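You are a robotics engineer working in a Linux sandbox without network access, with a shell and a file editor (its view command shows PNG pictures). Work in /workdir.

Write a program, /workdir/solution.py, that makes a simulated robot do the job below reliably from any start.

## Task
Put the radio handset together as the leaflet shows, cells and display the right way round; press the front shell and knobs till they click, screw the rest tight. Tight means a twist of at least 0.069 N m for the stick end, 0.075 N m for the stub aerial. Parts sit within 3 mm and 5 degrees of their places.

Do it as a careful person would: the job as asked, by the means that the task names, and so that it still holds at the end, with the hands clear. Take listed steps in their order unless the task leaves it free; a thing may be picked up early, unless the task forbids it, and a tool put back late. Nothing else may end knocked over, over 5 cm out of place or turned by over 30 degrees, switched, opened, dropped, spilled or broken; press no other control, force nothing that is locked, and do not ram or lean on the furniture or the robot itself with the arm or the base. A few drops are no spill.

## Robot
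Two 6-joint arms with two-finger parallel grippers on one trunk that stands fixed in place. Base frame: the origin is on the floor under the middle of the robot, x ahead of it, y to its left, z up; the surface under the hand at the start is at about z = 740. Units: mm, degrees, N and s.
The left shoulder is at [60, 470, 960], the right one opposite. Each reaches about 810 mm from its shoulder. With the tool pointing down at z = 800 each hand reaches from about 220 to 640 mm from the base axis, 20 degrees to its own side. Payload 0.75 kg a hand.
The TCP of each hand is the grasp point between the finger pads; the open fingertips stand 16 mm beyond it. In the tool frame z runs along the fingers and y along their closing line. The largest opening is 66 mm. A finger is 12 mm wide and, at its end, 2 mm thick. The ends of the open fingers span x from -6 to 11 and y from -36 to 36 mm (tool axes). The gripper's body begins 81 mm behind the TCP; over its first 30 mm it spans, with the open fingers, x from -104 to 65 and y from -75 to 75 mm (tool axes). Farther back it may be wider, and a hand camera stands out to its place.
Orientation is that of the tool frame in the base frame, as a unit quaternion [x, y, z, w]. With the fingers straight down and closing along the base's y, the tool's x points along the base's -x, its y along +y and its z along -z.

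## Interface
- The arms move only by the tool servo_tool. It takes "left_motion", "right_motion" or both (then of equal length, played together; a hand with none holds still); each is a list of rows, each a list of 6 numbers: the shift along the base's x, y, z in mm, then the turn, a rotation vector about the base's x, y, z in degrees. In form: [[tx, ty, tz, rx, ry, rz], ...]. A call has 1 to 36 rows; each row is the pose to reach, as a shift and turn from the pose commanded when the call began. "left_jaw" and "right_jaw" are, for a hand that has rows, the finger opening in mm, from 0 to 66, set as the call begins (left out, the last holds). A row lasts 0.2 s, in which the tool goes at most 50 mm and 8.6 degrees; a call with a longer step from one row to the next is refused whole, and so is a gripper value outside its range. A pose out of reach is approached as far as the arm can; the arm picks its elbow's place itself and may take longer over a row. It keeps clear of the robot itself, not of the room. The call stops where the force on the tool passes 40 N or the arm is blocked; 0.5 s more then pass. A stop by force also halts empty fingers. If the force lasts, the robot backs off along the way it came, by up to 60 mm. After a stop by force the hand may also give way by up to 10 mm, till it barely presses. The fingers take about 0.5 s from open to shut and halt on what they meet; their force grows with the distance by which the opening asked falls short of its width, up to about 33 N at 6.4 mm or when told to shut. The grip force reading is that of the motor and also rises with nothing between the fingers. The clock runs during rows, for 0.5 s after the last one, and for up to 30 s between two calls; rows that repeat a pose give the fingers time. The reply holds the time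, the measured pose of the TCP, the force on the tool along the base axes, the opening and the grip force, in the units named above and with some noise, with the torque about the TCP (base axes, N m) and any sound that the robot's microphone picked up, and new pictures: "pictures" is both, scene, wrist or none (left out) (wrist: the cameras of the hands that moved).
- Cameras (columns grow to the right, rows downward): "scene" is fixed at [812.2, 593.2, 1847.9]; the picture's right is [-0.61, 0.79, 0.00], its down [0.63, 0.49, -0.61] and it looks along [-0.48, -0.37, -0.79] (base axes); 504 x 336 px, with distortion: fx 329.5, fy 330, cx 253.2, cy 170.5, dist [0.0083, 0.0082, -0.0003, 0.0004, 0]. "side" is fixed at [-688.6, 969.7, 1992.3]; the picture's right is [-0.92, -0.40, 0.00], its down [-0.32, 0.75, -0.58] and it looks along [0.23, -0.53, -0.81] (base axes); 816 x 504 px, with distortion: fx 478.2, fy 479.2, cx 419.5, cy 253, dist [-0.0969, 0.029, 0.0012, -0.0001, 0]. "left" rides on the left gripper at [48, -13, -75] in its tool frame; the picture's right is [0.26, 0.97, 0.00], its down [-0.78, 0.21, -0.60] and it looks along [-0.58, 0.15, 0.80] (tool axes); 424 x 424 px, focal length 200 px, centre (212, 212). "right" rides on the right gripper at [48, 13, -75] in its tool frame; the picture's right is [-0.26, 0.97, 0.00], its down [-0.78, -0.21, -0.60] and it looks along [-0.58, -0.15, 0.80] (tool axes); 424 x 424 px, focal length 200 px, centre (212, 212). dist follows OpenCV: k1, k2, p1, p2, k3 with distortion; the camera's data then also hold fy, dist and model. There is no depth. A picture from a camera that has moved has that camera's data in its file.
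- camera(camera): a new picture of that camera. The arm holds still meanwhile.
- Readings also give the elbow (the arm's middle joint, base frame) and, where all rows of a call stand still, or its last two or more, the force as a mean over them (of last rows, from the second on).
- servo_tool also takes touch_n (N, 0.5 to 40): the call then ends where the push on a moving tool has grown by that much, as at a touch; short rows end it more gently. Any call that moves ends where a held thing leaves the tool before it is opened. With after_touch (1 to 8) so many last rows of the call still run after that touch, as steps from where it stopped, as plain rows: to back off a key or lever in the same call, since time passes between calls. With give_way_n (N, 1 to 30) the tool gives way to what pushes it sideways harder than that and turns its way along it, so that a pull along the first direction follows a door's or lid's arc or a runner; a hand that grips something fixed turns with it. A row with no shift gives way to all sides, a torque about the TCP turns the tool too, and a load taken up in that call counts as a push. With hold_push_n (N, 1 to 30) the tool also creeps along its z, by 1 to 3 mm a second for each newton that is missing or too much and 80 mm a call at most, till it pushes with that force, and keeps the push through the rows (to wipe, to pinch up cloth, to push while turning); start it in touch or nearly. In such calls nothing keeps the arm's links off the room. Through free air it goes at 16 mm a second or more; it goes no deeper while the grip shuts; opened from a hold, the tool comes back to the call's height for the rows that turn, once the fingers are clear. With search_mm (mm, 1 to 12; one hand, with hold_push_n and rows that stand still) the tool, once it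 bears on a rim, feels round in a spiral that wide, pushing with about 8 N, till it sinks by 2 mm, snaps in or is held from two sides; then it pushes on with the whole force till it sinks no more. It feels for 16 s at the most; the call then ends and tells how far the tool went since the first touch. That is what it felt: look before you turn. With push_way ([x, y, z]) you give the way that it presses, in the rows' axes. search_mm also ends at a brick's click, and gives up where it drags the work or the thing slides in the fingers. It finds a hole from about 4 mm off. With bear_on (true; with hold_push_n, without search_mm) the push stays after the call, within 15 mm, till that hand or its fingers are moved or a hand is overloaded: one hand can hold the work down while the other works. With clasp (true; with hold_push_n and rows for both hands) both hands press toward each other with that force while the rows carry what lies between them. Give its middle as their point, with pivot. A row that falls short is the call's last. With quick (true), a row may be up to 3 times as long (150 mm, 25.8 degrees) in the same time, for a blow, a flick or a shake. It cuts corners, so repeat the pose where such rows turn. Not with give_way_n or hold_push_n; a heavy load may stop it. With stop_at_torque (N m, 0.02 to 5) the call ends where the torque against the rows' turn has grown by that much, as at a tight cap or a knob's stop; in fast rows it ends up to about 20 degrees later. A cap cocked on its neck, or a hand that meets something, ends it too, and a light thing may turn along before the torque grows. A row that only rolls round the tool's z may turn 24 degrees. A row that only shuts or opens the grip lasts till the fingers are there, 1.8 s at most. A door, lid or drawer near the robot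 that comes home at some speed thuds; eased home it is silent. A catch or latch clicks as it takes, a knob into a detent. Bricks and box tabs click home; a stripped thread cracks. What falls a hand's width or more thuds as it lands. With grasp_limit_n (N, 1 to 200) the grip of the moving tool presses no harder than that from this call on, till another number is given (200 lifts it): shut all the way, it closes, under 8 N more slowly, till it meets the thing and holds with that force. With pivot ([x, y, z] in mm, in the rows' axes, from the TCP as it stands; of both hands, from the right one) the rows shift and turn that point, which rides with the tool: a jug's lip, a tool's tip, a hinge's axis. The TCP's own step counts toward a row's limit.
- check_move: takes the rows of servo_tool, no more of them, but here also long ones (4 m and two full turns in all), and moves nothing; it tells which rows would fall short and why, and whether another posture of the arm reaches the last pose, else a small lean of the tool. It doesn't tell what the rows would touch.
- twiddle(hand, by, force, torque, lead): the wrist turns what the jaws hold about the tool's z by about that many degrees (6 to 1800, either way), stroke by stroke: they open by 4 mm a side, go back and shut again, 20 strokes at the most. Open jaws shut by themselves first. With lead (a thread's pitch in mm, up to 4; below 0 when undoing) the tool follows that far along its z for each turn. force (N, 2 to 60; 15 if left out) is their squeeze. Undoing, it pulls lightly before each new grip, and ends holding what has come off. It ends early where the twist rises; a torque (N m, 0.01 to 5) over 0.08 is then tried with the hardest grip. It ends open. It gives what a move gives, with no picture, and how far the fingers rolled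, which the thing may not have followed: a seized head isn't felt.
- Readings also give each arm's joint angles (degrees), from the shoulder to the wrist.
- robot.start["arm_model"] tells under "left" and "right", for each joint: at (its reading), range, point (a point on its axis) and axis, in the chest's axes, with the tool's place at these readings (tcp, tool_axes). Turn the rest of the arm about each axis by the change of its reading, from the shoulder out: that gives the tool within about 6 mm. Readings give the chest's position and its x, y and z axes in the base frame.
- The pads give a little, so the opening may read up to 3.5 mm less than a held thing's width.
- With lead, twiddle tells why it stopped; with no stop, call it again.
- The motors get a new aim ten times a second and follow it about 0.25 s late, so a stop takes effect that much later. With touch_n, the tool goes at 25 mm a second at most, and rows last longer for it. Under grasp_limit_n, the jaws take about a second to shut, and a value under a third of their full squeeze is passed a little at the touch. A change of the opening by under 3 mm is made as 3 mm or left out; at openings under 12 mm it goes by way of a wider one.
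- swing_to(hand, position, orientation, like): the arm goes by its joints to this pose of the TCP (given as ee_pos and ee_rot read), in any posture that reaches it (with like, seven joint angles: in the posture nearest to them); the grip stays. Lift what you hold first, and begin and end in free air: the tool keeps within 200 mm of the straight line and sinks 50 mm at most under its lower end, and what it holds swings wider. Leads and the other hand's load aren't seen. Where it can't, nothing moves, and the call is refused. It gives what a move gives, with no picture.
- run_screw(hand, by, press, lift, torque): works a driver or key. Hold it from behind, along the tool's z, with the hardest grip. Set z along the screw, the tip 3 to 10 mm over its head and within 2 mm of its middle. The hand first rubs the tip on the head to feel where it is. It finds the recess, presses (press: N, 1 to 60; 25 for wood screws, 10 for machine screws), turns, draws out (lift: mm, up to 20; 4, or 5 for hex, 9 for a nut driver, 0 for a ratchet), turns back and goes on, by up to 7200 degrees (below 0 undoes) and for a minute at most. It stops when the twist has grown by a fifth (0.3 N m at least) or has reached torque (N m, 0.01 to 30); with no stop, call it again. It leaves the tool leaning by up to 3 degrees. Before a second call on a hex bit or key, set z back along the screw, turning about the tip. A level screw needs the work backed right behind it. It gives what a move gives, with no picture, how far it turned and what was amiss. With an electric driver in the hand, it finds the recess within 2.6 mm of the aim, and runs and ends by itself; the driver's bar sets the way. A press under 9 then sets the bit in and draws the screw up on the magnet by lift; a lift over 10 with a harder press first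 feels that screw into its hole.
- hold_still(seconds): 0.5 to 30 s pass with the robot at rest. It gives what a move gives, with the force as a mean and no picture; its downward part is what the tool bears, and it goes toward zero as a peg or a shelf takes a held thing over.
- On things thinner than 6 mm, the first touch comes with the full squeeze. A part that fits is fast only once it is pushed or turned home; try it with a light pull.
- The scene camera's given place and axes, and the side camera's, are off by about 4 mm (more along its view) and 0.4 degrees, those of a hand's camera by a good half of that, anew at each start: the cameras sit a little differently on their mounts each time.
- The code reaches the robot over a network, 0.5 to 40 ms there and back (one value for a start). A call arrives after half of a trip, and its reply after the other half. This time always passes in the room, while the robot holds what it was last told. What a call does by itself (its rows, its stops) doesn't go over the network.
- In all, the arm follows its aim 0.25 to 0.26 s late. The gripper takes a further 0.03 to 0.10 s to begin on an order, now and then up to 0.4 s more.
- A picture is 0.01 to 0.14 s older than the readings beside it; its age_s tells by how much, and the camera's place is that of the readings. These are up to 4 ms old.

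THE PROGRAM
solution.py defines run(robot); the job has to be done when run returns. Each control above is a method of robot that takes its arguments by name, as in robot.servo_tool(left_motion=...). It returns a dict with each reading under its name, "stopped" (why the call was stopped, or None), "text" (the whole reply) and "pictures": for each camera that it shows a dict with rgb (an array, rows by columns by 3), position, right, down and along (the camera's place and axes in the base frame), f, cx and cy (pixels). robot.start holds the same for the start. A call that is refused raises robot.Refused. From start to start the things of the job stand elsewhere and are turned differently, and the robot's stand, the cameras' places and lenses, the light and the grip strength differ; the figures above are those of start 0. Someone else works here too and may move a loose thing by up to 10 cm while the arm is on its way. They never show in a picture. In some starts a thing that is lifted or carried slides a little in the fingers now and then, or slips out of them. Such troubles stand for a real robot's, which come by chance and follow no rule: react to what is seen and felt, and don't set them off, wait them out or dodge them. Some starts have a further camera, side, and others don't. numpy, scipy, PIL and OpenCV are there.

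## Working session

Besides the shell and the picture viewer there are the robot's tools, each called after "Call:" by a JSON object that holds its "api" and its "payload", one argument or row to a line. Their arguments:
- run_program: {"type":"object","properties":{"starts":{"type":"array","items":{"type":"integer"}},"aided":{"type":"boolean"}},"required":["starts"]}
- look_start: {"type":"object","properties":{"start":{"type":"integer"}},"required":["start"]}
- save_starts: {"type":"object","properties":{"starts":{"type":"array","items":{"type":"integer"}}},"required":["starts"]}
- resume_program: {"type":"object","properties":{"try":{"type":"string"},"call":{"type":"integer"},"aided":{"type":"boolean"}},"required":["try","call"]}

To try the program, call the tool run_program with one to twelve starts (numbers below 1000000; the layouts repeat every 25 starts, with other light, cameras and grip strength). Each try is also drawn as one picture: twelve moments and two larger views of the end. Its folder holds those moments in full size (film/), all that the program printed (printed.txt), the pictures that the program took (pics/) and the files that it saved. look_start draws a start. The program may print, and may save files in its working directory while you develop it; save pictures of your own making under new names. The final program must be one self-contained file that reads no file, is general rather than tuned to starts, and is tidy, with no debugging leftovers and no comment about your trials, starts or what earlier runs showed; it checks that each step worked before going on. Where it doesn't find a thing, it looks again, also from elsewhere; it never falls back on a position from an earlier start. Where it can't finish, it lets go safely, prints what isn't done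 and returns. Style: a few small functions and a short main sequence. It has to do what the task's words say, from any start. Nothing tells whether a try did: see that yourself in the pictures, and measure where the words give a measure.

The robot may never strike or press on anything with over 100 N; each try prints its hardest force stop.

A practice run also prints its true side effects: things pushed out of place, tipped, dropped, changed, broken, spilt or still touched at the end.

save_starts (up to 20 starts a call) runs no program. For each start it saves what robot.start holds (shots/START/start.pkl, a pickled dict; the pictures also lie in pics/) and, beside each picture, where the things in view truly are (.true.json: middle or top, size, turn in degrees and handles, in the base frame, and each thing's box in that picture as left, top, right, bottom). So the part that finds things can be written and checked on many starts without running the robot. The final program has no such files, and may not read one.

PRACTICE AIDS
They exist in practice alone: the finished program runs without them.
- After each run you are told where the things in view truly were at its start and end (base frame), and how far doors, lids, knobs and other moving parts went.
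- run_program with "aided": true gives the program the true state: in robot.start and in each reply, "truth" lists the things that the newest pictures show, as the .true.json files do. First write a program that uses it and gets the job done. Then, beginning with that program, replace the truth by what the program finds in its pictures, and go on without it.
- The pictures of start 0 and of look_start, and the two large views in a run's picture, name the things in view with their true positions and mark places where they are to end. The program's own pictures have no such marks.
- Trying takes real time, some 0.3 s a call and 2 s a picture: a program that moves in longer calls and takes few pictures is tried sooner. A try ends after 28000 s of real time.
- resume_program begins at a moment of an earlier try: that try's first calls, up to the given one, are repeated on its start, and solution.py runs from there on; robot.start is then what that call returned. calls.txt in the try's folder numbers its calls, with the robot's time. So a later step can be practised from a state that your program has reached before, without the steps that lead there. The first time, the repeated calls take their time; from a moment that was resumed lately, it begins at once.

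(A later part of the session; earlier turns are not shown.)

View /workdir/pics/end582.png

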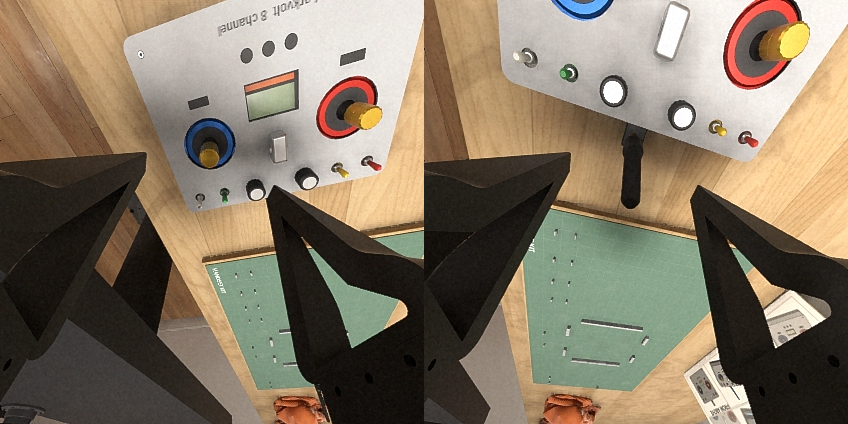

